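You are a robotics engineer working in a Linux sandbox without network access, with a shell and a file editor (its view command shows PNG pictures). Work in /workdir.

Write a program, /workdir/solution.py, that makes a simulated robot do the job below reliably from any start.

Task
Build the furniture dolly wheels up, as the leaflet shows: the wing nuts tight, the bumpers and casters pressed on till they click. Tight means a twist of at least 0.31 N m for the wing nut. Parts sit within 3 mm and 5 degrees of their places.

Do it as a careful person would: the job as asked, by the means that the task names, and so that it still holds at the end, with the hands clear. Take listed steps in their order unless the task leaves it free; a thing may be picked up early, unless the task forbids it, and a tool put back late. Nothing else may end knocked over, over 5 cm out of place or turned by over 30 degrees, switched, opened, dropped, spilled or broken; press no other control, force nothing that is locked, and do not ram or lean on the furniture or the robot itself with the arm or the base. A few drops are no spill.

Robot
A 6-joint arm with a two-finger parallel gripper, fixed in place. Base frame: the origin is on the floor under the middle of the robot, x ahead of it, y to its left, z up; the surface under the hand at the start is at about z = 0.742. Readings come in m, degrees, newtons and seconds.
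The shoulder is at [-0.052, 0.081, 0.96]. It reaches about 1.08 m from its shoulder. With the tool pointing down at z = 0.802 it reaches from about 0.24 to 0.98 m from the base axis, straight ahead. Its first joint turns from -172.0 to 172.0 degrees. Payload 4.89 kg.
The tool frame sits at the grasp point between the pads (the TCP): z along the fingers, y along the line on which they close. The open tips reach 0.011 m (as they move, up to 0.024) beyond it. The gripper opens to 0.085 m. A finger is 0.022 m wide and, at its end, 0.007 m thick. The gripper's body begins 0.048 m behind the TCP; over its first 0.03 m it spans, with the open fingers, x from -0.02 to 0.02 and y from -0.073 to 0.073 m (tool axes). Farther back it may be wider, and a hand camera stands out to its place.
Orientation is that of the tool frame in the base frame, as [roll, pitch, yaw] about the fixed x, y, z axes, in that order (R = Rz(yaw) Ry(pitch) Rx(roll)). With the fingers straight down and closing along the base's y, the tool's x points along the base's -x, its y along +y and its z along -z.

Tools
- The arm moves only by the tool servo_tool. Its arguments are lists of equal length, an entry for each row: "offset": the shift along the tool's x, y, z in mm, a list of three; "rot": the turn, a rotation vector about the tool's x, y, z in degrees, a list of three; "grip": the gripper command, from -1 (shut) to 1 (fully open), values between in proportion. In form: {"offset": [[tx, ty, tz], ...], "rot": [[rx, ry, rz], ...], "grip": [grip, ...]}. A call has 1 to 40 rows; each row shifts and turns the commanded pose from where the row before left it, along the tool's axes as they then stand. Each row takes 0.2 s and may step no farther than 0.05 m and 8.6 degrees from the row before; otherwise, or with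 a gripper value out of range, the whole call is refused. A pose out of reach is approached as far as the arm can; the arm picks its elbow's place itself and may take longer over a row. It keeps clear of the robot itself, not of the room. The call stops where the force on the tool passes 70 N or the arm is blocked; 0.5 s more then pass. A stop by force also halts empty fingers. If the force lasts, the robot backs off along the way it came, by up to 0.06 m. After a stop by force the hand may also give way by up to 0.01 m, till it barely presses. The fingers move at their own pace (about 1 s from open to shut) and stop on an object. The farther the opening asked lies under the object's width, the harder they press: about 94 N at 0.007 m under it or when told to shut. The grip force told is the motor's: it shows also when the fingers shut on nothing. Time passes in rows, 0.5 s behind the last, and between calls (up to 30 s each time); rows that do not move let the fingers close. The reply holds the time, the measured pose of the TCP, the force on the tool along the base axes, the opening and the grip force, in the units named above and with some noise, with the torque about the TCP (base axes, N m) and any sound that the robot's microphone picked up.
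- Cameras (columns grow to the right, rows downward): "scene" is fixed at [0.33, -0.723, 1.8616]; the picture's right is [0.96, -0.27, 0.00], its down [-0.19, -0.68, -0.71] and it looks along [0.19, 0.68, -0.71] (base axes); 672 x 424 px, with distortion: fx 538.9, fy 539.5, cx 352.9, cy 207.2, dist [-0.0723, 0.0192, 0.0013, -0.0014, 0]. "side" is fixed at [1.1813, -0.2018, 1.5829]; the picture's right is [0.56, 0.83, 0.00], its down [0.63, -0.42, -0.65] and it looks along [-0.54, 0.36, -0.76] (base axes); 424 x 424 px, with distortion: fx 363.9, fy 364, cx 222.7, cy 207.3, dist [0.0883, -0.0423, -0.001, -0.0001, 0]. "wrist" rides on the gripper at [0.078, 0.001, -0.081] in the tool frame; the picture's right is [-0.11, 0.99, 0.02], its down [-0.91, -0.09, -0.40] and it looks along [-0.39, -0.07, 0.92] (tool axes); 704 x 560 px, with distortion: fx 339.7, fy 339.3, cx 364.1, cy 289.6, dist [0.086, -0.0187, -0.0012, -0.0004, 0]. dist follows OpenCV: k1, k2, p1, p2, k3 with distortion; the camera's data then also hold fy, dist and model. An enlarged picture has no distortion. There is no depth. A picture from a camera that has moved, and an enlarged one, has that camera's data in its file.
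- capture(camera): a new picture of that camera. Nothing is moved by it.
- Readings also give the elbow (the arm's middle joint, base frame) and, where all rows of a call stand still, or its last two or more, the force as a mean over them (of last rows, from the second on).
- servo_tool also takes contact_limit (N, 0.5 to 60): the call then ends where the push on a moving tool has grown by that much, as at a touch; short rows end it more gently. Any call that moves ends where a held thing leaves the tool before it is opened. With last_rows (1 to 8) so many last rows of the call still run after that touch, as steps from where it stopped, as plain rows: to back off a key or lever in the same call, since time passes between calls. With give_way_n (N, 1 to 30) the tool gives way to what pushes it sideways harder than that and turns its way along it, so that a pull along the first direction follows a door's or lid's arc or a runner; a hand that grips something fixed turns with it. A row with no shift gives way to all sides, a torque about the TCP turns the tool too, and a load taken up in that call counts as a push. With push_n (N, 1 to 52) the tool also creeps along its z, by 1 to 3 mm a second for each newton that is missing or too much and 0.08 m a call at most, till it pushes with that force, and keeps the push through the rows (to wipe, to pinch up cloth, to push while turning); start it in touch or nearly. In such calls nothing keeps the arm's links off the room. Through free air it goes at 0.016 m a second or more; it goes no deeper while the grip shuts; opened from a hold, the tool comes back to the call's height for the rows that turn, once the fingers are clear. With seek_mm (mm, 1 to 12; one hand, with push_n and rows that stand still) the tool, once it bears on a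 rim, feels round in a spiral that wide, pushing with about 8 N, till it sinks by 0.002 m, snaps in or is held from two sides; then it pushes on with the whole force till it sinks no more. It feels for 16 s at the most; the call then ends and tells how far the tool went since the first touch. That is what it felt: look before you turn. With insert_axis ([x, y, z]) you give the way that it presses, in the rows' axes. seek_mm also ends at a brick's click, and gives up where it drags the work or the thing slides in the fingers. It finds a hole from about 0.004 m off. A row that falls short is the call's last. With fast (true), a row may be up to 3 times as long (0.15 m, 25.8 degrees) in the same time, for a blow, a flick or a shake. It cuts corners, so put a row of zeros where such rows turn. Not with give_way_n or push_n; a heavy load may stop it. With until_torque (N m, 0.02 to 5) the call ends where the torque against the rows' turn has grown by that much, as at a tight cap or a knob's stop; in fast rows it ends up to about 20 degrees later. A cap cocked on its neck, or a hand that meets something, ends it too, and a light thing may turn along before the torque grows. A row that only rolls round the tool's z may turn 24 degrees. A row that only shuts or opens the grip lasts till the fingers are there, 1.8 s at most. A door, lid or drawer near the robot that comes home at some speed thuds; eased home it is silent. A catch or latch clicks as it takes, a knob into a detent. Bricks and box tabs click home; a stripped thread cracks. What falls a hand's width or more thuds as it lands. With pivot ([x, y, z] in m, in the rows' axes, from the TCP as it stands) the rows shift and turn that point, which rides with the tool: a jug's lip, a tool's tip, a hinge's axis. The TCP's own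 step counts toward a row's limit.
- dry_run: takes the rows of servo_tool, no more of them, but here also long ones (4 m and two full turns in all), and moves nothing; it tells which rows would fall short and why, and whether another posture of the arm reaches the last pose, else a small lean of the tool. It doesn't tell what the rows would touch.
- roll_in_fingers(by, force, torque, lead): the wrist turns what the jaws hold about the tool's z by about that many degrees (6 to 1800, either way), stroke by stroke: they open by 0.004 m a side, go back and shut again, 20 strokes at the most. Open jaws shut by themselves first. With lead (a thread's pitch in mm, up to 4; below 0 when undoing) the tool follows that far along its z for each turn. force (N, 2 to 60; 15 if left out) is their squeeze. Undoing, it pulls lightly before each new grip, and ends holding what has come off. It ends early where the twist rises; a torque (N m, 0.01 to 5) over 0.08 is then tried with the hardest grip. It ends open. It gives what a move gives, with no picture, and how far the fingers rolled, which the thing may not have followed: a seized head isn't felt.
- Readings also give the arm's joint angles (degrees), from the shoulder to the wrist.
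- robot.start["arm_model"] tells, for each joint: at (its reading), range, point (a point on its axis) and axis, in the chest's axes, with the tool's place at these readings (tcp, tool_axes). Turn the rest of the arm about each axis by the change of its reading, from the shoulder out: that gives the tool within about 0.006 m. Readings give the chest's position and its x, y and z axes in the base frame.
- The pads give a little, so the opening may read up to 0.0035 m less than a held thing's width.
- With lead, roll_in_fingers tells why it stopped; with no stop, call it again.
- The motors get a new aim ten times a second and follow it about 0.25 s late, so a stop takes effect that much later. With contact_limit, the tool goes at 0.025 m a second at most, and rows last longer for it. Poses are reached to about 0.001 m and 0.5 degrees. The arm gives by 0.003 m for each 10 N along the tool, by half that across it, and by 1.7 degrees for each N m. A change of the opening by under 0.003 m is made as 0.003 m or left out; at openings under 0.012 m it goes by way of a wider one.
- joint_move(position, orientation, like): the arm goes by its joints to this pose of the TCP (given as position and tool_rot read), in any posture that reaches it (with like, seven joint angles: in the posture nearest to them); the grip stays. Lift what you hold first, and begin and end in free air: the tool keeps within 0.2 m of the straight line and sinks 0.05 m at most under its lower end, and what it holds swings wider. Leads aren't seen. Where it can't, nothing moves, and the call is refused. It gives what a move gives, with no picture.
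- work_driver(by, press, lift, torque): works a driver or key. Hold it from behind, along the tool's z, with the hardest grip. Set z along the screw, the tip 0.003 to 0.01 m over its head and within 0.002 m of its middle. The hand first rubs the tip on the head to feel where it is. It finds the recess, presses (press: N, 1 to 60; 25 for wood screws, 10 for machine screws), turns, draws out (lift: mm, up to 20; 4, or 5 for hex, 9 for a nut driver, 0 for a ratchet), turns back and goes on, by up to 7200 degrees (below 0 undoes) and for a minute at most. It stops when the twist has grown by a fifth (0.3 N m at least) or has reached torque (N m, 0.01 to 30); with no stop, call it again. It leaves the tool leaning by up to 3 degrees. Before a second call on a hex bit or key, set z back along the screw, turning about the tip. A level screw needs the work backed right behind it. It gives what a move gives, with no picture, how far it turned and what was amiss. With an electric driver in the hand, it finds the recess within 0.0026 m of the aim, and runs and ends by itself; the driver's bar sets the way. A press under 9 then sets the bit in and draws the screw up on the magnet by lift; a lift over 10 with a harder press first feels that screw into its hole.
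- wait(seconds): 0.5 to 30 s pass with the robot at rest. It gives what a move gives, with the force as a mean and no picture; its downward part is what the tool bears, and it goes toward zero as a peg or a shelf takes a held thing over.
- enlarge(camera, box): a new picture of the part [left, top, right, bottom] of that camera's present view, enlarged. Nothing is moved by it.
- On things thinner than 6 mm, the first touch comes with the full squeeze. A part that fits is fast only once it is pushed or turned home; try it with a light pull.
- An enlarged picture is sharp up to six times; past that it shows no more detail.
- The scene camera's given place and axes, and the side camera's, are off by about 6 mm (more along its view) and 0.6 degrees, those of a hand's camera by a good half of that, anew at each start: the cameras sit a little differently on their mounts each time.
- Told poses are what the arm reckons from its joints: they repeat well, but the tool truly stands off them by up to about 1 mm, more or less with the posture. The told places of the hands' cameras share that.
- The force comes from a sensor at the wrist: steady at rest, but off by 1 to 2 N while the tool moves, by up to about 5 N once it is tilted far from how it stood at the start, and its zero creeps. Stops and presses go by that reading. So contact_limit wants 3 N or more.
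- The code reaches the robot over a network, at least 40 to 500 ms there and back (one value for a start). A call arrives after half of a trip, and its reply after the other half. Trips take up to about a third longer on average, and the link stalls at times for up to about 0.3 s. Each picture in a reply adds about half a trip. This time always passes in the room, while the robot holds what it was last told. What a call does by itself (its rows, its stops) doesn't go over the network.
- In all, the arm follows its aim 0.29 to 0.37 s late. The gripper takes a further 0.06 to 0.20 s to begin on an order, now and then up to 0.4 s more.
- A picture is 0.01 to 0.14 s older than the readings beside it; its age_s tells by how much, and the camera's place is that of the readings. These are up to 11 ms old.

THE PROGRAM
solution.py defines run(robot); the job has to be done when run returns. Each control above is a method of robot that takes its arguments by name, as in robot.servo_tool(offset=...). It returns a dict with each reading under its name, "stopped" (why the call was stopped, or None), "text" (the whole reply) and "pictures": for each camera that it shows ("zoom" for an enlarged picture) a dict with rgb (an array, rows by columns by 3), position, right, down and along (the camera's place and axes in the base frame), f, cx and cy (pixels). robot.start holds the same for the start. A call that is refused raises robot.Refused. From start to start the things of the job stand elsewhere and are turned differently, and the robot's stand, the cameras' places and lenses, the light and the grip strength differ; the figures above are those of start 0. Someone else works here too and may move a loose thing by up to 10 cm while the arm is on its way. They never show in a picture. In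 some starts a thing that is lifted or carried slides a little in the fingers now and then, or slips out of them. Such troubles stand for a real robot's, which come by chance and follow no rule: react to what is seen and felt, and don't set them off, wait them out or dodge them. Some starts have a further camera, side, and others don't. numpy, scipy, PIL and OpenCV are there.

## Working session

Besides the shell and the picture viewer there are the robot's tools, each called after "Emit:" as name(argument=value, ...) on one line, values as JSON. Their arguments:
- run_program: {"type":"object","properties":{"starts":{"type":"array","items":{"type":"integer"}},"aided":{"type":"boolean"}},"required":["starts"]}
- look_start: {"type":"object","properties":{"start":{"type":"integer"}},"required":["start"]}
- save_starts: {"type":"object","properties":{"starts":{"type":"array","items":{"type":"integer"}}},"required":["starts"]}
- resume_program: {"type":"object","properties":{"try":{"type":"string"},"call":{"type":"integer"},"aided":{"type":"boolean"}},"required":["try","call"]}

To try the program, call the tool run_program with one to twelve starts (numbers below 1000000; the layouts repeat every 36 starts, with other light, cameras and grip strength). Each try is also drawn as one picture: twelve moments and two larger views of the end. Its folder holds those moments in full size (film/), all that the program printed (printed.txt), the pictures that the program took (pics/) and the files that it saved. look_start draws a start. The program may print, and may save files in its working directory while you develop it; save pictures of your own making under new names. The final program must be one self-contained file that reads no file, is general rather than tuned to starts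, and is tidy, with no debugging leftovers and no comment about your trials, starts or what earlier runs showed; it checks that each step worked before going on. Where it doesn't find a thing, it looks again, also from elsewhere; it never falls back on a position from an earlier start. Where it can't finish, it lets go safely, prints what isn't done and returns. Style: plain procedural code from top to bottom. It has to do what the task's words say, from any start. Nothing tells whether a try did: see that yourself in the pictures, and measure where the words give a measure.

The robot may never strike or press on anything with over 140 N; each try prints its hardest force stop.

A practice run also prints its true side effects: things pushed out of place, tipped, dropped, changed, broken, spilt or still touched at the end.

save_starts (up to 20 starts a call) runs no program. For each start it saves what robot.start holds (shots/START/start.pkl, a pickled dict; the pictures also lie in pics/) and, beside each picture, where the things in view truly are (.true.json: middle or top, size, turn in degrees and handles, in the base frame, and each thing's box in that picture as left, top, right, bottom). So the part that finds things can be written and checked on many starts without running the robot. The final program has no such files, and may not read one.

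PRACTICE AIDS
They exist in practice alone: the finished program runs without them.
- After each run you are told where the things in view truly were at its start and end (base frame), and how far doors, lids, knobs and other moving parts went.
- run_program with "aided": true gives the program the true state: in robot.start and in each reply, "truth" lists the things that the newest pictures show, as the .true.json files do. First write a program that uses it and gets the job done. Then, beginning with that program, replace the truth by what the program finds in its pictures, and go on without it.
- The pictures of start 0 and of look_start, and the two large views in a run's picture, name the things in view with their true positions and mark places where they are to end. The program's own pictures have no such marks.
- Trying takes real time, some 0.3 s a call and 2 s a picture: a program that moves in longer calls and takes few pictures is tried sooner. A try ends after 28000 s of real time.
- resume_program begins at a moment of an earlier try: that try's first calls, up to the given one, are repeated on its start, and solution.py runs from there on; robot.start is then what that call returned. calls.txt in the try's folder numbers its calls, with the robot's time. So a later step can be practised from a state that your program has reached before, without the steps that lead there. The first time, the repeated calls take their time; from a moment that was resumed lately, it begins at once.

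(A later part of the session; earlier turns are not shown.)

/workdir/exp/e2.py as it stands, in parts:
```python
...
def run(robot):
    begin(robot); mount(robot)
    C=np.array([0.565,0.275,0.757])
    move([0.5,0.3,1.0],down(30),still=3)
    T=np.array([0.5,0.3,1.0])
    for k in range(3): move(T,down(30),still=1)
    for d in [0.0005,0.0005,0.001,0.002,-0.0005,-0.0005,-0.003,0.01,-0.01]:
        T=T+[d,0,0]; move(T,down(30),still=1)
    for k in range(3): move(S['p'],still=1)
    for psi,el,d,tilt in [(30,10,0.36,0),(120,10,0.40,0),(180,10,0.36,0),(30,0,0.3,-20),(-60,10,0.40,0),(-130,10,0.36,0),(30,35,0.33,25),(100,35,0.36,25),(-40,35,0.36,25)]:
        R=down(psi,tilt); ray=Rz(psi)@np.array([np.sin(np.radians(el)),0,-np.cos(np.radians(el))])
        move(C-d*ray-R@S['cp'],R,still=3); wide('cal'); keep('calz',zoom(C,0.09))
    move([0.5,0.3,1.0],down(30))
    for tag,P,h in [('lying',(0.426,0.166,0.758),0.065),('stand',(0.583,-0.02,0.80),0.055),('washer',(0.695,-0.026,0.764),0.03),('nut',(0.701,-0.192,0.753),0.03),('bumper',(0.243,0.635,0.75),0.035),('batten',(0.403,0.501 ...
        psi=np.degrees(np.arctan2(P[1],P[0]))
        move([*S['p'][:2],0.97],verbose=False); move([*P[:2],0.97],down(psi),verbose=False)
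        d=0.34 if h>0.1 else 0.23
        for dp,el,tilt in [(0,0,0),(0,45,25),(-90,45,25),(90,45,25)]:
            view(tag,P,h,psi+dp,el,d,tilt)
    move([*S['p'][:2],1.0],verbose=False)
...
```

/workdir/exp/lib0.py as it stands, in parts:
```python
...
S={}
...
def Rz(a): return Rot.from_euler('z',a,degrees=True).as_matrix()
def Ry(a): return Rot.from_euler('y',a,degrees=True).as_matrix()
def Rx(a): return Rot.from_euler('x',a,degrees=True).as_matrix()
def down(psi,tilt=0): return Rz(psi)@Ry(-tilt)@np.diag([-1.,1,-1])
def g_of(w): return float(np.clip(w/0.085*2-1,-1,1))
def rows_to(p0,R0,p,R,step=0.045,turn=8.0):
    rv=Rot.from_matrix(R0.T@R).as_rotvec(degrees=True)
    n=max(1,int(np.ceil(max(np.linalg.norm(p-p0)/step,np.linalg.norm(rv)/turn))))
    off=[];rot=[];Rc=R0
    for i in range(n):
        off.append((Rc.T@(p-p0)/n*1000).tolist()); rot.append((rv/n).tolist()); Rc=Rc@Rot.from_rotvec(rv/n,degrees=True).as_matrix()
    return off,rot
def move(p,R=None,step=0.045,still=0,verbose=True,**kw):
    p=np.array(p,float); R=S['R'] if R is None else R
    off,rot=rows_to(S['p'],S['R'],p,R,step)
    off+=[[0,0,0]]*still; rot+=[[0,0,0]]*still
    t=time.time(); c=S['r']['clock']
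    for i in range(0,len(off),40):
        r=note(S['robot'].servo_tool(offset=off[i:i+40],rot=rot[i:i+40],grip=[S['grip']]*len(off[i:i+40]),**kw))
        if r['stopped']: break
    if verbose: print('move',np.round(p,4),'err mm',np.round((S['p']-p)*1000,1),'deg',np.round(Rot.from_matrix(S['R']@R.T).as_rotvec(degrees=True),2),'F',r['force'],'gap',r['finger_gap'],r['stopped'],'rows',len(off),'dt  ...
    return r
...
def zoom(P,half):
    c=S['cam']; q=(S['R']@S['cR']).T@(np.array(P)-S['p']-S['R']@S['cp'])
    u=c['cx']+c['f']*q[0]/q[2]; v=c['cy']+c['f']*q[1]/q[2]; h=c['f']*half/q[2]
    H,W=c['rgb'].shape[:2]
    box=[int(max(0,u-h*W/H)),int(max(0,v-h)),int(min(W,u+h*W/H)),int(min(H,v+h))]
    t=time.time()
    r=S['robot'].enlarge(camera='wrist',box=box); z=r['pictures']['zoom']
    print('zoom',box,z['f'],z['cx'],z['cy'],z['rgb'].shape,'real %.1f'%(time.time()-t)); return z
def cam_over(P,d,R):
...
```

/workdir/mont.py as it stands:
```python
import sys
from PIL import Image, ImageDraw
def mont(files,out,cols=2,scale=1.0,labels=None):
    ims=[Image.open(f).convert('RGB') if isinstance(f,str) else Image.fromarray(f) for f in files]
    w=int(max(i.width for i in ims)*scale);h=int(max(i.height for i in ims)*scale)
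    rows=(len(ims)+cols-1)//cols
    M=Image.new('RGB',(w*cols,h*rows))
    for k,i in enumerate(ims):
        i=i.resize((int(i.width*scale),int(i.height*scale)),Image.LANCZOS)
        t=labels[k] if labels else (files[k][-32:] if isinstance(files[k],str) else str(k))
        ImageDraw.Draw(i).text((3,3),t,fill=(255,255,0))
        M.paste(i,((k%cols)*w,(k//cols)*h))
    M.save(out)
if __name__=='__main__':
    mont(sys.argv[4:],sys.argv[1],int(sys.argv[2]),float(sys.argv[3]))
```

Emit:
run_program(starts=[0])

```text
start 0: the program ran to its end; ended at 72 s after 55 calls; force stops 0; side effects: none; picture: runs/005_start0/film.png
truly, at the start (base frame, m): caster batten middle [0.403, 0.501, 0.755], turned 30.0 degrees; caster batten middle [0.353, 0.588, 0.755], turned 35.0 degrees; washer middle [0.632, -0.079, 0.764], turned -31.0 degrees; washer middle [0.695, -0.026, 0.764], turned 135.0 degrees; washer middle [0.761, 0.028, 0.764], turned 120.0 degrees; washer middle [0.822, 0.08, 0.764], turned -45.0 degrees; corner bumper middle [0.243, 0.635, 0.75], turned 12.0 degrees; wing nut middle [0.701, -0.192, 0.753], turned 83.0 degrees; caster middle [0.583, -0.02, 0.781], turned -50.0 degrees; corner bumper middle [0.379, 0.713, 0.75], turned -139.0 degrees; wing nut middle [0.962, -0.05, 0.753], turned -158.0 degrees; caster middle [0.426, 0.166, 0.758], turned -37.0 degrees; corner bumper middle [0.596, 0.783, 0.75], turned 166.0 degrees; wing nut middle [0.856, -0.152, 0.753], turned 111.0 degrees; caster middle [0.711, 0.086, 0.781], turned -50.0 degrees; corner bumper middle [0.698, 0.479, 0.75], turned 132.0 degrees
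truly, at the end (base frame, m): caster batten middle [0.403, 0.501, 0.755], turned 30.0 degrees; caster batten middle [0.353, 0.588, 0.755], turned 35.0 degrees; washer middle [0.632, -0.079, 0.764], turned -31.0 degrees; washer middle [0.695, -0.026, 0.764], turned 135.0 degrees; washer middle [0.761, 0.028, 0.764], turned 120.0 degrees; washer middle [0.822, 0.08, 0.764], turned -45.0 degrees; corner bumper middle [0.243, 0.635, 0.75], turned 12.0 degrees; wing nut middle [0.701, -0.192, 0.753], turned 83.0 degrees; caster middle [0.583, -0.02, 0.781], turned -50.0 degrees; corner bumper middle [0.379, 0.713, 0.75], turned -139.0 degrees; wing nut middle [0.962, -0.05, 0.753], turned -158.0 degrees; caster middle [0.426, 0.166, 0.758], turned -37.0 degrees; corner bumper middle [0.596, 0.783, 0.75], turned 166.0 degrees; wing nut middle [0.856, -0.152, 0.753], turned 111.0 degrees; caster middle [0.711, 0.086, 0.781], turned -50.0 degrees; corner bumper middle [0.698, 0.479, 0.75], turned 132.0 degrees
 tool [1.9 1.  2. ] base [497.9 299.4 998. ] [-179.7, -0.3, -151.2] [19.9, 6.6, 0.0, 104.6, 111.0, 90.3, -8.9]
[0, 0, 0] [0, 0.15, 0] tool [1.9 1.  1.9] base [497.9 299.4 998.1] [-179.8, -0.3, -151.2] [19.9, 6.6, 0.0, 104.6, 111.0, 90.3, -8.9]
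[0, 0, 0] [0, 0.15, 0] tool [1.8 0.9 2. ] base [498.  299.4 998. ] [179.9, -0.6, -151.2] [19.7, 6.8, 0.0, 104.3, 110.4, 90.0, -9.1]
[0, 0, 0] [0, 0.15, 0] tool [1.8 0.9 1.9] base [498.  299.4 998.1] [179.9, -0.6, -151.2] [19.7, 6.8, 0.0, 104.3, 110.4, 90.0, -9.1]
[0, 0, 0] [0, 0.15, 0] tool [1.8 0.9 1.9] base [498.  299.4 998.1] [179.9, -0.6, -151.2] [19.7, 6.8, 0.0, 104.3, 110.4, 90.0, -9.1]
[0, 0, 0] [0, 0.15, 0] tool [1.8 1.  2. ] base [497.9 299.5 998. ] [-179.7, -1.0, -151.2] [19.9, 7.0, 0.0, 104.0, 110.0, 90.4, -8.9]
[0, 0, 0] [0, 0.15, 0] tool [1.7 1.  1.9] base [498.  299.5 998.1] [-179.7, -1.0, -151.2] [19.9, 7.0, 0.0, 104.0, 110.0, 90.4, -8.9]
[3.3, 0, 0] [0, 0, 0] tool [6.  1.  1.3] base [494.3 297.4 998.7] [179.9, -1.2, -151.2] [19.7, 6.5, 0.0, 104.4, 109.6, 90.1, -9.1]
[3.3, 0, 0] [0, 0, 0] tool [8.9 0.9 1.2] base [491.8 295.9 998.8] [179.9, -1.2, -151.2] [19.7, 6.1, 0.0, 104.8, 109.7, 90.1, -9.2]
[3.3, 0, 0] [0, 0, 0] tool [12.2  1.1  1.8] base [488.9 294.4 998.2] [179.9, -1.3, -151.2] [19.6, 5.7, 0.0, 105.3, 109.7, 90.1, -9.2]
[3.3, 0, 0] [0, 0, 0] tool [15.3  1.2  1.7] base [486.1 292.9 998.3] [179.9, -1.2, -151.2] [19.5, 5.3, 0.0, 105.8, 109.8, 90.1, -9.3]
[-3.3, 0, 0] [0, 0, 0] tool [12.4  1.1  1.8] base [488.7 294.3 998.2] [179.9, -1.3, -151.2] [19.6, 5.6, 0.0, 105.4, 109.7, 90.1, -9.2]
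[-3.3, 0, 0] [0, 0, 0] tool [9.3 1.3 1.6] base [491.3 296.  998.4] [179.9, -1.3, -151.2] [19.7, 6.1, 0.0, 104.9, 109.7, 90.1, -9.2]
[-3.3, 0, 0] [0, 0, 0] tool [6.2 0.9 1.4] base [494.2 297.2 998.6] [179.9, -1.3, -151.2] [19.7, 6.5, 0.0, 104.4, 109.6, 90.1, -9.1]
[-3.3, 0, 0] [0, 0, 0] tool [2.9 1.1 1.4] base [497.  299.  998.6] [179.9, -1.3, -151.2] [19.8, 6.9, 0.0, 103.9, 109.5, 90.1, -9.0]
[0.3, 0, 5] [0, 0, 0] tool [2.8 0.7 6.7] base [497.2 298.7 993.3] [179.9, -1.2, -151.2] [19.8, 7.2, 0.0, 104.4, 110.3, 90.1, -9.0]
[0.3, 0, 5] [0, 0, 0] tool [ 2.9  0.7 12. ] base [497.1 298.7 988. ] [179.9, -1.3, -151.2] [19.8, 7.5, 0.0, 104.9, 111.1, 90.1, -9.0]
[0.3, 0, 5] [0, 0, 0] tool [ 3.2  0.6 17. ] base [496.9 298.5 983. ] [179.9, -1.3, -151.2] [19.7, 7.7, 0.0, 105.4, 111.8, 90.1, -9.1]
[0.3, 0, 5] [0, 0, 0] tool [ 4.7  0.8 21.2] base [495.5 297.9 978.8] [179.9, -1.2, -151.2] [19.7, 7.7, 0.0, 106.0, 112.6, 90.1, -9.1]
```

```bash
cd /workdir && cut -c1-105 runs/005_start0/printed.txt | head -34
```

```text
move [0.5 0.3 1. ] err mm [ 0.  -0.5  0. ] deg [ 0.14 -0.04 -0.2 ] F [0.3, -0.2, 0.1] gap 0.0851 None row
[0.2, 0, 0] [0, 0, 0] tool [-0.   0.1 -0.1] base [ 500.   299.6 1000.1] [179.9, 0.1, -150.2] [19.6, 6.6, 
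[0.2, 0, 0] [0, 0, 0] tool [-0.   0.1 -0.1] base [ 500.   299.6 1000.1] [179.9, 0.1, -150.2] [19.6, 6.6, 
[0.2, 0, 0] [0, 0, 0] tool [-0.   0.1 -0.1] base [ 500.   299.6 1000.1] [179.9, 0.1, -150.2] [19.6, 6.6, 
[0.2, 0, 0] [0, 0, 0] tool [-0.   0.1 -0.1] base [ 500.   299.6 1000.1] [179.9, 0.1, -150.2] [19.6, 6.6, 
[0.2, 0, 0] [0, 0, 0] tool [ 1.3  0.2 -0.1] base [ 498.8  299.  1000.1] [179.9, 0.1, -150.2] [19.6, 6.4, 
[0.2, 0, 0] [0, 0, 0] tool [ 1.3  0.2 -0.1] base [ 498.8  299.  1000.1] [179.9, 0.1, -150.2] [19.6, 6.4, 
[0.2, 0, 0] [0, 0, 0] tool [ 1.3  0.2 -0.1] base [ 498.8  299.  1000.1] [179.9, 0.1, -150.2] [19.6, 6.4, 
[0.2, 0, 0] [0, 0, 0] tool [ 1.3  0.2 -0.1] base [ 498.8  299.  1000.1] [179.9, 0.1, -150.2] [19.6, 6.4, 
[0.2, 0, 0] [0, 0, 0] tool [ 1.3  0.2 -0.1] base [ 498.8  299.  1000.1] [179.9, 0.1, -150.2] [19.6, 6.4, 
[0.2, 0, 0] [0, 0, 0] tool [ 1.3  0.2 -0.1] base [ 498.8  299.  1000.1] [179.9, 0.1, -150.2] [19.6, 6.4, 
[0.2, 0, 0] [0, 0, 0] tool [2.6 0.  0.1] base [497.7 298.2 999.9] [179.9, 0.1, -150.2] [19.6, 6.2, 0.0, 1
[0.2, 0, 0] [0, 0, 0] tool [2.7 0.1 0.1] base [497.6 298.2 999.9] [179.9, 0.1, -150.2] [19.6, 6.2, 0.0, 1
[0, 0.3, 0] [0, 0, 0] tool [2.7 0.1 0.1] base [497.6 298.2 999.9] [179.9, 0.1, -150.2] [19.6, 6.2, 0.0, 1
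[0, 0.3, 0] [0, 0, 0] tool [ 1.8  0.8 -0.2] base [ 498.   299.3 1000.2] [179.9, 0.1, -150.2] [19.7, 6.3, 
[0, 0.3, 0] [0, 0, 0] tool [ 1.8  0.8 -0.2] base [ 498.   299.3 1000.2] [179.9, 0.1, -150.2] [19.7, 6.3, 
[0, 0.3, 0] [0, 0, 0] tool [ 3.   1.7 -0.1] base [ 496.6  299.5 1000.1] [179.9, 0.1, -150.2] [19.7, 6.2, 
[0, 0.3, 0] [0, 0, 0] tool [ 2.9  1.6 -0.1] base [ 496.7  299.5 1000.1] [179.9, 0.1, -150.2] [19.7, 6.2, 
[0, 0.3, 0] [0, 0, 0] tool [ 2.9  1.6 -0.1] base [ 496.7  299.5 1000.1] [179.9, 0.1, -150.2] [19.7, 6.2, 
[0, 0.3, 0] [0, 0, 0] tool [ 2.   2.5 -0.1] base [ 497.   300.7 1000.1] [179.9, 0.1, -150.2] [19.8, 6.3, 
[0, 0.3, 0] [0, 0, 0] tool [ 2.1  2.4 -0.2] base [ 497.   300.6 1000.2] [179.9, 0.1, -150.2] [19.8, 6.3, 
[0, -0.3, 0.3] [0, 0, 0] tool [ 2.1  2.4 -0.2] base [ 497.   300.6 1000.2] [179.9, 0.1, -150.2] [19.8, 6.
[0, -0.3, 0.3] [0, 0, 0] tool [ 2.1  2.4 -0.2] base [ 497.   300.6 1000.2] [179.9, 0.1, -150.2] [19.8, 6.
[0, -0.3, 0.3] [0, 0, 0] tool [2.4 1.6 0.8] base [497.1 299.7 999.2] [179.9, 0.1, -150.2] [19.7, 6.3, 0.0
[0, -0.3, 0.3] [0, 0, 0] tool [2.4 1.6 0.8] base [497.1 299.7 999.2] [179.9, 0.1, -150.2] [19.7, 6.3, 0.0
[0, -0.3, 0.3] [0, 0, 0] tool [2.5 1.7 0.8] base [497.  299.7 999.2] [179.9, 0.1, -150.2] [19.7, 6.3, 0.0
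[0, -0.3, 0.3] [0, 0, 0] tool [2.  0.9 2. ] base [497.8 299.3 998. ] [179.9, 0.1, -150.2] [19.7, 6.4, 0.0
[0, 0, 0] [0, 0, 0.15] tool [2.  0.9 2. ] base [497.8 299.3 998. ] [179.9, 0.1, -150.2] [19.7, 6.4, 0.0, 
[0, 0, 0] [0, 0, 0.15] tool [2.  0.9 2. ] base [497.8 299.3 998. ] [179.9, 0.1, -150.2] [19.7, 6.4, 0.0, 
[0, 0, 0] [0, 0, 0.15] tool [2.  0.9 2. ] base [497.8 299.3 998. ] [179.9, 0.1, -150.2] [19.7, 6.4, 0.0, 
[0, 0, 0] [0, 0, 0.15] tool [2.  0.9 2. ] base [497.8 299.3 998. ] [179.9, 0.1, -150.7] [19.7, 6.4, 0.0, 
[0, 0, 0] [0, 0, 0.15] tool [2.  0.9 2. ] base [497.8 299.3 998. ] [179.9, 0.1, -150.7] [19.7, 6.4, 0.0, 
[0, 0, 0] [0, 0, 0.15] tool [2.  0.9 2. ] base [497.8 299.3 998. ] [179.9, 0.1, -150.7] [19.7, 6.4, 0.0, 
[0, 0, 0] [0, 0, 0.15] tool [2.  0.9 2. ] base [497.8 299.3 998. ] [179.9, 0.1, -151.2] [19.7, 6.4, 0.0, 
```

```bash
cd /workdir && python3 - <<'E'
s=open('exp/lib0.py').read()
a=s.index('def rows_to'); b=s.index('def move(')
s=s[:a]+'''BASE=np.array([0.06,0,0.96])
def ik(p,R):
    z=R[:,2]; W=p-0.2421*z-BASE; d=np.hypot(W[0],W[1])
    j1=np.arctan2(W[1],W[0])-np.arcsin(min(1,0.134/d))
    r=np.array([np.cos(j1),np.sin(j1),0]); n=np.array([-r[1],r[0],0])
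    a=np.cross(n,z); a/=np.linalg.norm(a)
    Q=W+0.1*a; L=np.hypot(Q@r,Q[2])
    pitch=np.arctan2(-a[2],-a@r); side=np.arcsin(z@n); roll=np.arctan2(np.cross(a,R[:,0])@z,a@R[:,0])
    return np.degrees([j1,pitch,side,roll]),L
def wrist_R(w):
    return Rz(w[0])@Ry(-w[1])@Rx(w[2])@Rz(-w[3])@np.diag([-1.,1,-1])
def rows_to(p0,R0,p,R,step=0.045,turn=8.0):
    w0,w1=ik(p0,R0)[0],ik(p,R)[0]
    n=max(1,int(np.ceil(np.linalg.norm(p-p0)/step)))
    while True:
        Rs=[wrist_R(w0+(w1-w0)*k/n) for k in range(n+1)]
        rot=[Rot.from_matrix(a.T@b).as_rotvec(degrees=True) for a,b in zip(Rs,Rs[1:])]
        if max(np.linalg.norm(r) for r in rot)<turn: break
        n+=1
    return [(a.T@(p-p0)/n*1000).tolist() for a in Rs[:-1]],[r.tolist() for r in rot]
'''+s[b:]
s=s.replace("    print('zoom',box,z['f'],z['cx'],z['cy'],z['rgb'].shape,'real %.1f'%(time.time()-t)); return z","    return z")
open('exp/lib0.py','w').write(s)
exec(s)
for i in range(3):
    R=down(np.random.uniform(-180,180),np.random.uniform(0,60)); p=np.array([.5,.3,.9]); w,L=ik(p,R); print(w,L,np.abs(wrist_R(w)-R).max())
e=open('exp/e2.py').read()
a=e.index("    T=np.array([0.5,0.3,1.0])"); b=e.index("    for psi,el,d,tilt in")
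e=(e[:a]+e[b:]).replace("move(C-d*ray-R@S['cp'],R,still=3)","move(C-d*ray-R@S['cp'],R,still=3,verbose=False)")
open('exp/e2.py','w').write(e)
E
cat exp/lib0.py exp/e2.py > solution.py
```

```text
[ 38.04004553 -43.4315622  -44.22495157 143.61913857] 0.5935470292996132 4.683753385137379e-16
[ 22.19009912 -45.21902585  -5.30852523 174.75414787] 0.6471471582853302 1.1102230246251565e-16
[  14.63387459  -21.68456572   10.73754297 -154.89480529] 0.5345016229370615 2.220446049250313e-16
```

Emit:
run_program(starts=[0])

```text
start 0: the program ran to its end; ended at 268 s after 145 calls; force stops 0; side effects: none; picture: runs/006_start0/film.png
truly, at the start (base frame, m): caster batten middle [0.403, 0.501, 0.755], turned 30.0 degrees; caster batten middle [0.353, 0.588, 0.755], turned 35.0 degrees; washer middle [0.632, -0.079, 0.764], turned -31.0 degrees; washer middle [0.695, -0.026, 0.764], turned 135.0 degrees; washer middle [0.761, 0.028, 0.764], turned 120.0 degrees; washer middle [0.822, 0.08, 0.764], turned -45.0 degrees; corner bumper middle [0.243, 0.635, 0.75], turned 12.0 degrees; wing nut middle [0.701, -0.192, 0.753], turned 83.0 degrees; caster middle [0.583, -0.02, 0.781], turned -50.0 degrees; corner bumper middle [0.379, 0.713, 0.75], turned -139.0 degrees; wing nut middle [0.962, -0.05, 0.753], turned -158.0 degrees; caster middle [0.426, 0.166, 0.758], turned -37.0 degrees; corner bumper middle [0.596, 0.783, 0.75], turned 166.0 degrees; wing nut middle [0.856, -0.152, 0.753], turned 111.0 degrees; caster middle [0.711, 0.086, 0.781], turned -50.0 degrees; corner bumper middle [0.698, 0.479, 0.75], turned 132.0 degrees
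truly, at the end (base frame, m): caster batten middle [0.403, 0.501, 0.755], turned 30.0 degrees; caster batten middle [0.353, 0.588, 0.755], turned 35.0 degrees; washer middle [0.632, -0.079, 0.764], turned -31.0 degrees; washer middle [0.695, -0.026, 0.764], turned 135.0 degrees; washer middle [0.761, 0.028, 0.764], turned 120.0 degrees; washer middle [0.822, 0.08, 0.764], turned -45.0 degrees; corner bumper middle [0.243, 0.635, 0.75], turned 12.0 degrees; wing nut middle [0.701, -0.192, 0.753], turned 83.0 degrees; caster middle [0.583, -0.02, 0.781], turned -50.0 degrees; corner bumper middle [0.379, 0.713, 0.75], turned -139.0 degrees; wing nut middle [0.962, -0.05, 0.753], turned -158.0 degrees; caster middle [0.426, 0.166, 0.758], turned -37.0 degrees; corner bumper middle [0.596, 0.783, 0.75], turned 166.0 degrees; wing nut middle [0.856, -0.152, 0.753], turned 111.0 degrees; caster middle [0.711, 0.086, 0.781], turned -50.0 degrees; corner bumper middle [0.698, 0.479, 0.75], turned 132.0 degrees
move [0.5 0.3 1. ] err mm [ 0.  -0.5  0. ] deg [ 0.14 -0.04 -0.2 ] F [0.3, -0.2, 0.1] gap 0.0851 None rows 11 dt 3.0 real 1.3 []
move [0.5 0.3 1. ] err mm [ 0.2 -0.2  0.2] deg [ 0.36 -0.02 -0.1 ] F [-0.3, -0.5, -0.1] gap 0.0851 None rows 10 dt 3.8 real 1.4 []
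move [0.55 0.1  0.92] err mm [ 0.2  0.5 -0.1] deg [ 0.32 -0.16 -0.1 ] F [-0.4, -0.3, 0.0] gap 0.0851 None rows 14 dt 3.7 real 1.7 []
grip 0.085 0.0851 0.0 [-0.4, 0.0, -0.1] [0.5503, 0.1005, 0.9199]
grip 0.04 0.0403 0.1 [-0.3, 0.0, 0.0] [0.5503, 0.1005, 0.9199]
move [0.55 0.1  0.92] err mm [ 0.2  0.6 -0.5] deg [-0.05  0.09  0.1 ] F [0.4, 0.3, 0.2] gap 0.0403 None rows 14 dt 4.6 real 1.8 []
grip 0.085 0.0851 0.0 [0.6, 0.1, 0.2] [0.5502, 0.1006, 0.9196]
grip 0.04 0.04 0.0 [0.6, 0.5, 0.1] [0.5502, 0.1006, 0.9196]
move [0.5  0.3  1.15] err mm [-0.1  0.2  0. ] deg [ 0.05 -0.09  0.1 ] F [-0.5, -0.5, 0.3] gap 0.04 None rows 15 dt 5.6 real 1.7 []
grip 0.085 0.0848 0.0 [-0.2, -0.3, 0.3] [0.4999, 0.3001, 1.1499]
move [0.6  0.15 1.15] err mm [ 0.5 -0.3 -0.4] deg [-0.12  0.29  0.03] F [-0.8, 0.0, 0.1] gap 0.0848 None rows 8 dt 2.9 real 1.1 []
move [0.4  0.45 1.15] err mm [-0.4  0.4 -0.1] deg [ 0.02 -0.1  -0.1 ] F [0.4, -0.4, 0.2] gap 0.0848 None rows 12 dt 3.7 real 1.8 []
grip 0.085 0.0848 0.0 [0.2, -0.4, 0.3] [0.3996, 0.4503, 1.1499]
grip 0.06 0.0602 0.0 [0.4, -0.3, 0.6] [0.3996, 0.4503, 1.1499]
grip 0.045 0.0448 0.0 [0.4, -0.4, 0.4] [0.3997, 0.4503, 1.1499]
grip 0.03 0.0301 0.1 [0.4, -0.7, 0.3] [0.3996, 0.4503, 1.1499]
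grip 0.018 0.0179 0.1 [0.6, -0.2, 0.5] [0.3996, 0.4503, 1.1499]
grip 0.0 0.0 73.0 [0.2, -0.2, 0.5] [0.3996, 0.4503, 1.1499]
```

```bash
cd /workdir && cat > exp/ba.py <<'E'
import numpy as np,cv2,pickle,sys,time
from scipy.spatial.transform import Rotation as Rot
from scipy.optimize import least_squares
D=pickle.load(open('runs/006_start0/data.pkl','rb'))
def camR(z): return np.array([z['right'],z['down'],z['along']]).T
def solve(V,showf=False):
    sift=cv2.SIFT_create(1500,contrastThreshold=0.02)
    F=[sift.detectAndCompute(cv2.cvtColor(v['pic']['rgb'],cv2.COLOR_RGB2GRAY),None) for v in V]
    P=[]
    for i in range(len(V)):
        for j in range(i):
            if np.linalg.norm(V[i]['pic']['position']-V[j]['pic']['position'])<0.02: continue
            m=cv2.BFMatcher().knnMatch(F[i][1],F[j][1],k=2)
            m=[a for a,b in m if a.distance<0.75*b.distance]
            if m: P.append((i,j,np.array([F[i][0][a.queryIdx].pt for a in m])-0.25,np.array([F[j][0][a.trainIdx].pt for a in m])-0.25))
    def res(x):
        out=[]
        dR=Rot.from_rotvec(x[3:6],degrees=True).as_matrix()
        for i,j,a,b in P:
            rr=[]
            for k,u in ((i,a),(j,b)):
                z=V[k]['pic']; R=camR(z); f=z['f']*(1+x[7]/100)
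                d=np.c_[(u[:,0]+x[6]-z['cx'])/f,(u[:,1]+x[6]-z['cy'])/f,np.ones(len(u))]@(R@dR).T
                rr.append((z['position']+R@x[:3]/1000,d/np.linalg.norm(d,axis=1)[:,None]))
            n=np.cross(rr[0][0]-rr[1][0],rr[0][1]); n/=np.linalg.norm(n,axis=1)[:,None]
            out.append((n*rr[1][1]).sum(1)*1000)
        return np.concatenate(out)
    for free in (6,7,8):
        x=np.zeros(8); x[6]=0.5
        for sc in (10,3,1,0.5):
            x[:free]=least_squares(lambda y:res(np.r_[y,x[free:]]),x[:free],loss='cauchy',f_scale=sc).x
        r=res(x); print(np.round(x,3),len(r),(abs(r)<2).sum(),np.median(abs(r[abs(r)<3])))
solve([d for d in D if d['tag']=='cal'])
solve([d for d in D if d['tag']=='calz'])
solve([d for d in D if d['tag'] in('cal','calz')])
E
python3 exp/ba.py; python3 - <<'E'
import pickle,sys
sys.path.insert(0,'/workdir')
from mont import mont
D=pickle.load(open('/workdir/runs/006_start0/data.pkl','rb'))
print([(i,d['tag']) for i,d in enumerate(D)][16:])
H=[d['pic']['rgb'] for d in D if d['tag']=='hand']
mont([H[i] for i in (0,1,3,4,6,8)],'/workdir/v/a.png',3,0.9)
E
```

```text
[ 0.274 -0.532 -3.168  0.204 -0.042 -0.162  0.5    0.   ] 6408 3873 0.5390626294766304
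[ 0.72  -0.329 -2.843  0.164 -0.027 -0.138 -0.065  0.   ] 6408 3869 0.5127790835353085
[ 0.7   -0.329 -3.112  0.162 -0.021 -0.141 -0.076  0.102] 6408 3867 0.507293598883643
[ 1.153  0.1   -1.278  0.351 -0.13  -0.278  0.5    0.   ] 3265 2499 0.4572800921007758
[ 0.956 -0.1   -1.211  0.363 -0.139 -0.276  1.302  0.   ] 3265 2499 0.4670831350661042
[-1.32422072e+05  1.89404726e+06 -4.40447666e+06  2.33070000e+01
  8.54000000e-01  3.75100000e+00 -4.24550000e+01  6.40286876e+06] 3265 3265 0.0006048340317477141
[ 0.692 -0.575 -2.822  0.205 -0.094 -0.186  0.5    0.   ] 16230 9975 0.5417369111798218
[ 0.696 -0.57  -2.823  0.191 -0.08  -0.189  0.365  0.   ] 16230 9988 0.5285564688109617
[ 0.606 -0.585 -3.5    0.188 -0.063 -0.196  0.364  0.233] 16230 9987 0.5280672533317654
[(16, 'cal'), (17, 'calz'), (18, 'lying'), (19, 'lying'), (20, 'lying'), (21, 'lying'), (22, 'stand'), (23, 'stand'), (24, 'stand'), (25, 'stand'), (26, 'washer'), (27, 'washer'), (28, 'washer'), (29, 'washer'), (30, 'nut'), (31, 'nut'), (32, 'nut'), (33, 'nut'), (34, 'bumper'), (35, 'bumper'), (36, 'bumper'), (37, 'bumper'), (38, 'batten'), (39, 'batten'), (40, 'batten'), (41, 'batten'), (42, 'socket'), (43, 'socket'), (44, 'socket'), (45, 'socket'), (46, 'bolts'), (47, 'bolts'), (48, 'bolts'), (49, 'bolts'), (50, 'hand'), (51, 'hand'), (52, 'hand'), (53, 'hand'), (54, 'hand'), (55, 'hand'), (56, 'hand'), (57, 'hand'), (58, 'hand'), (59, 'hand'), (60, 'leaf'), (61, 'leaf'), (62, 'leaf'), (63, 'fingers'), (64, 'fingers'), (65, 'fingers'), (66, 'fingers'), (67, 'fingers'), (68, 'fingers')]
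```

View /workdir/v/a.png

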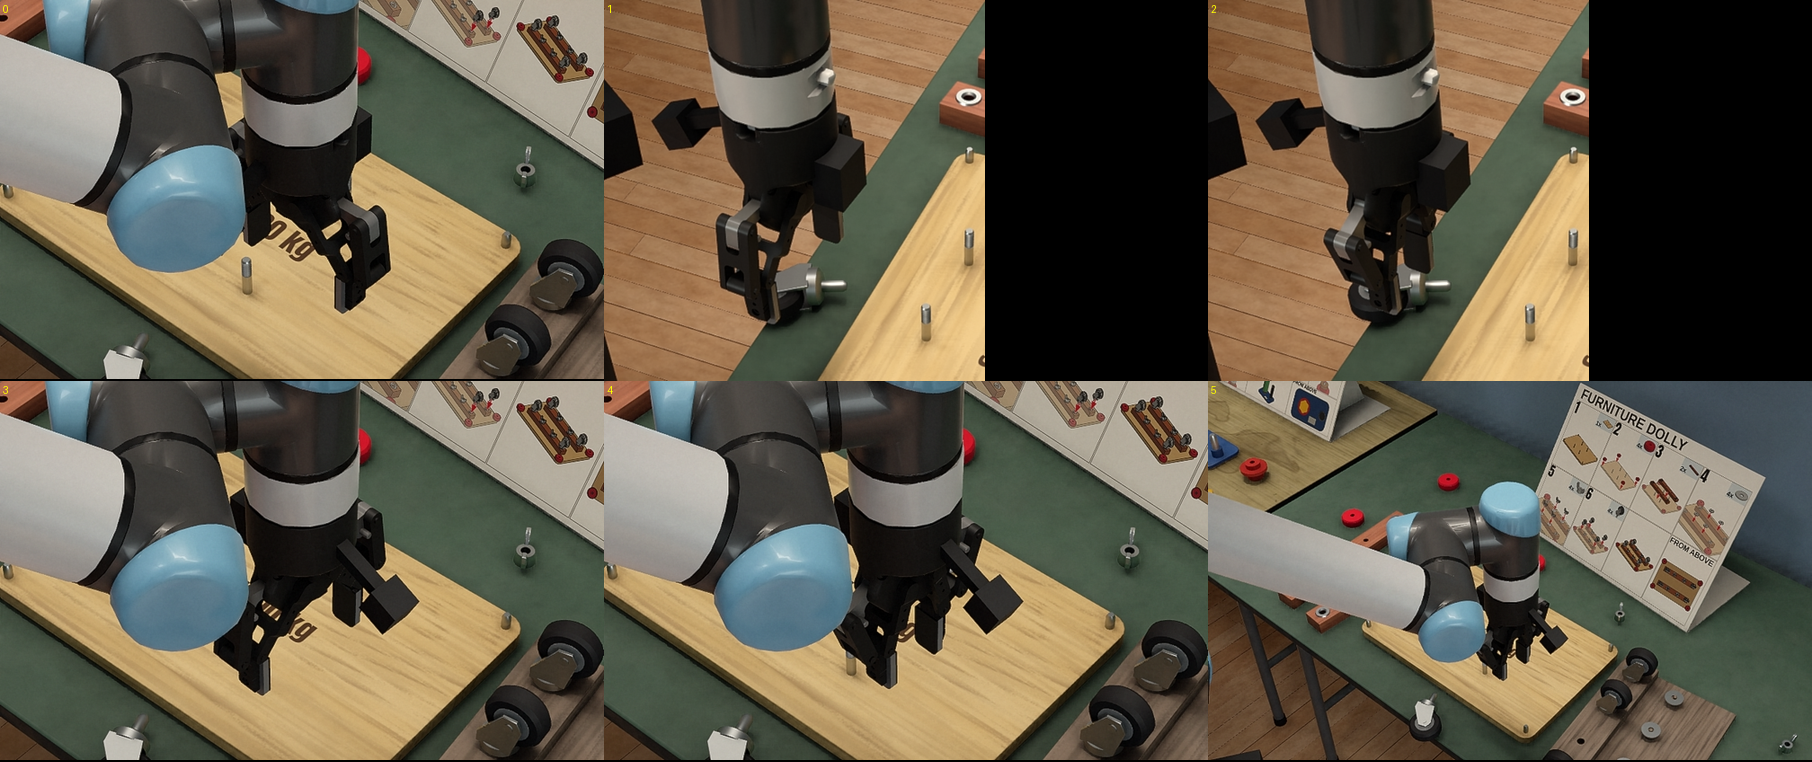

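```bash
cd /workdir && cat > exp/dv.py <<'E'
import pickle,sys,numpy as np,cv2
sys.path.insert(0,'/workdir')
from mont import mont
from scipy.spatial.transform import Rotation as Rot
D=pickle.load(open('/workdir/runs/006_start0/data.pkl','rb'))
X=np.array([0.69,-0.57,-2.82,0.205,-0.094,-0.186])
def cam(i):
    z=D[i]['pic']; R=np.array([z['right'],z['down'],z['along']]).T
    return z['position']+R@X[:3]/1000, R@Rot.from_rotvec(X[3:],degrees=True).as_matrix(), z
def ray(i,u,v):
    p,R,z=cam(i); d=R@np.array([(u+.5-z['cx'])/z['f'],(v+.5-z['cy'])/z['f'],1]); return p,d/np.linalg.norm(d)
def tri(*obs):
    A=0;b=0
    for o in obs:
        p,d=ray(*o); M=np.eye(3)-np.outer(d,d); A=A+M; b=b+M@p
    return np.linalg.solve(A,b)
def onz(i,u,v,z):
    p,d=ray(i,u,v); return p+d*(z-p[2])/d[2]
def show(ids,out,cols=2):
    mont([D[i]['pic']['rgb'] for i in ids],out,cols,1,[str(i)+str(D[i]['pic']['rgb'].shape) for i in ids])
E
cd exp; python3 -c "
from dv import *
show([18,19,20,22,24,25],'../v/a.png',3); show([30,31,32,42,43,47],'../v/b.png',3)"
```

```text
(no output)
```

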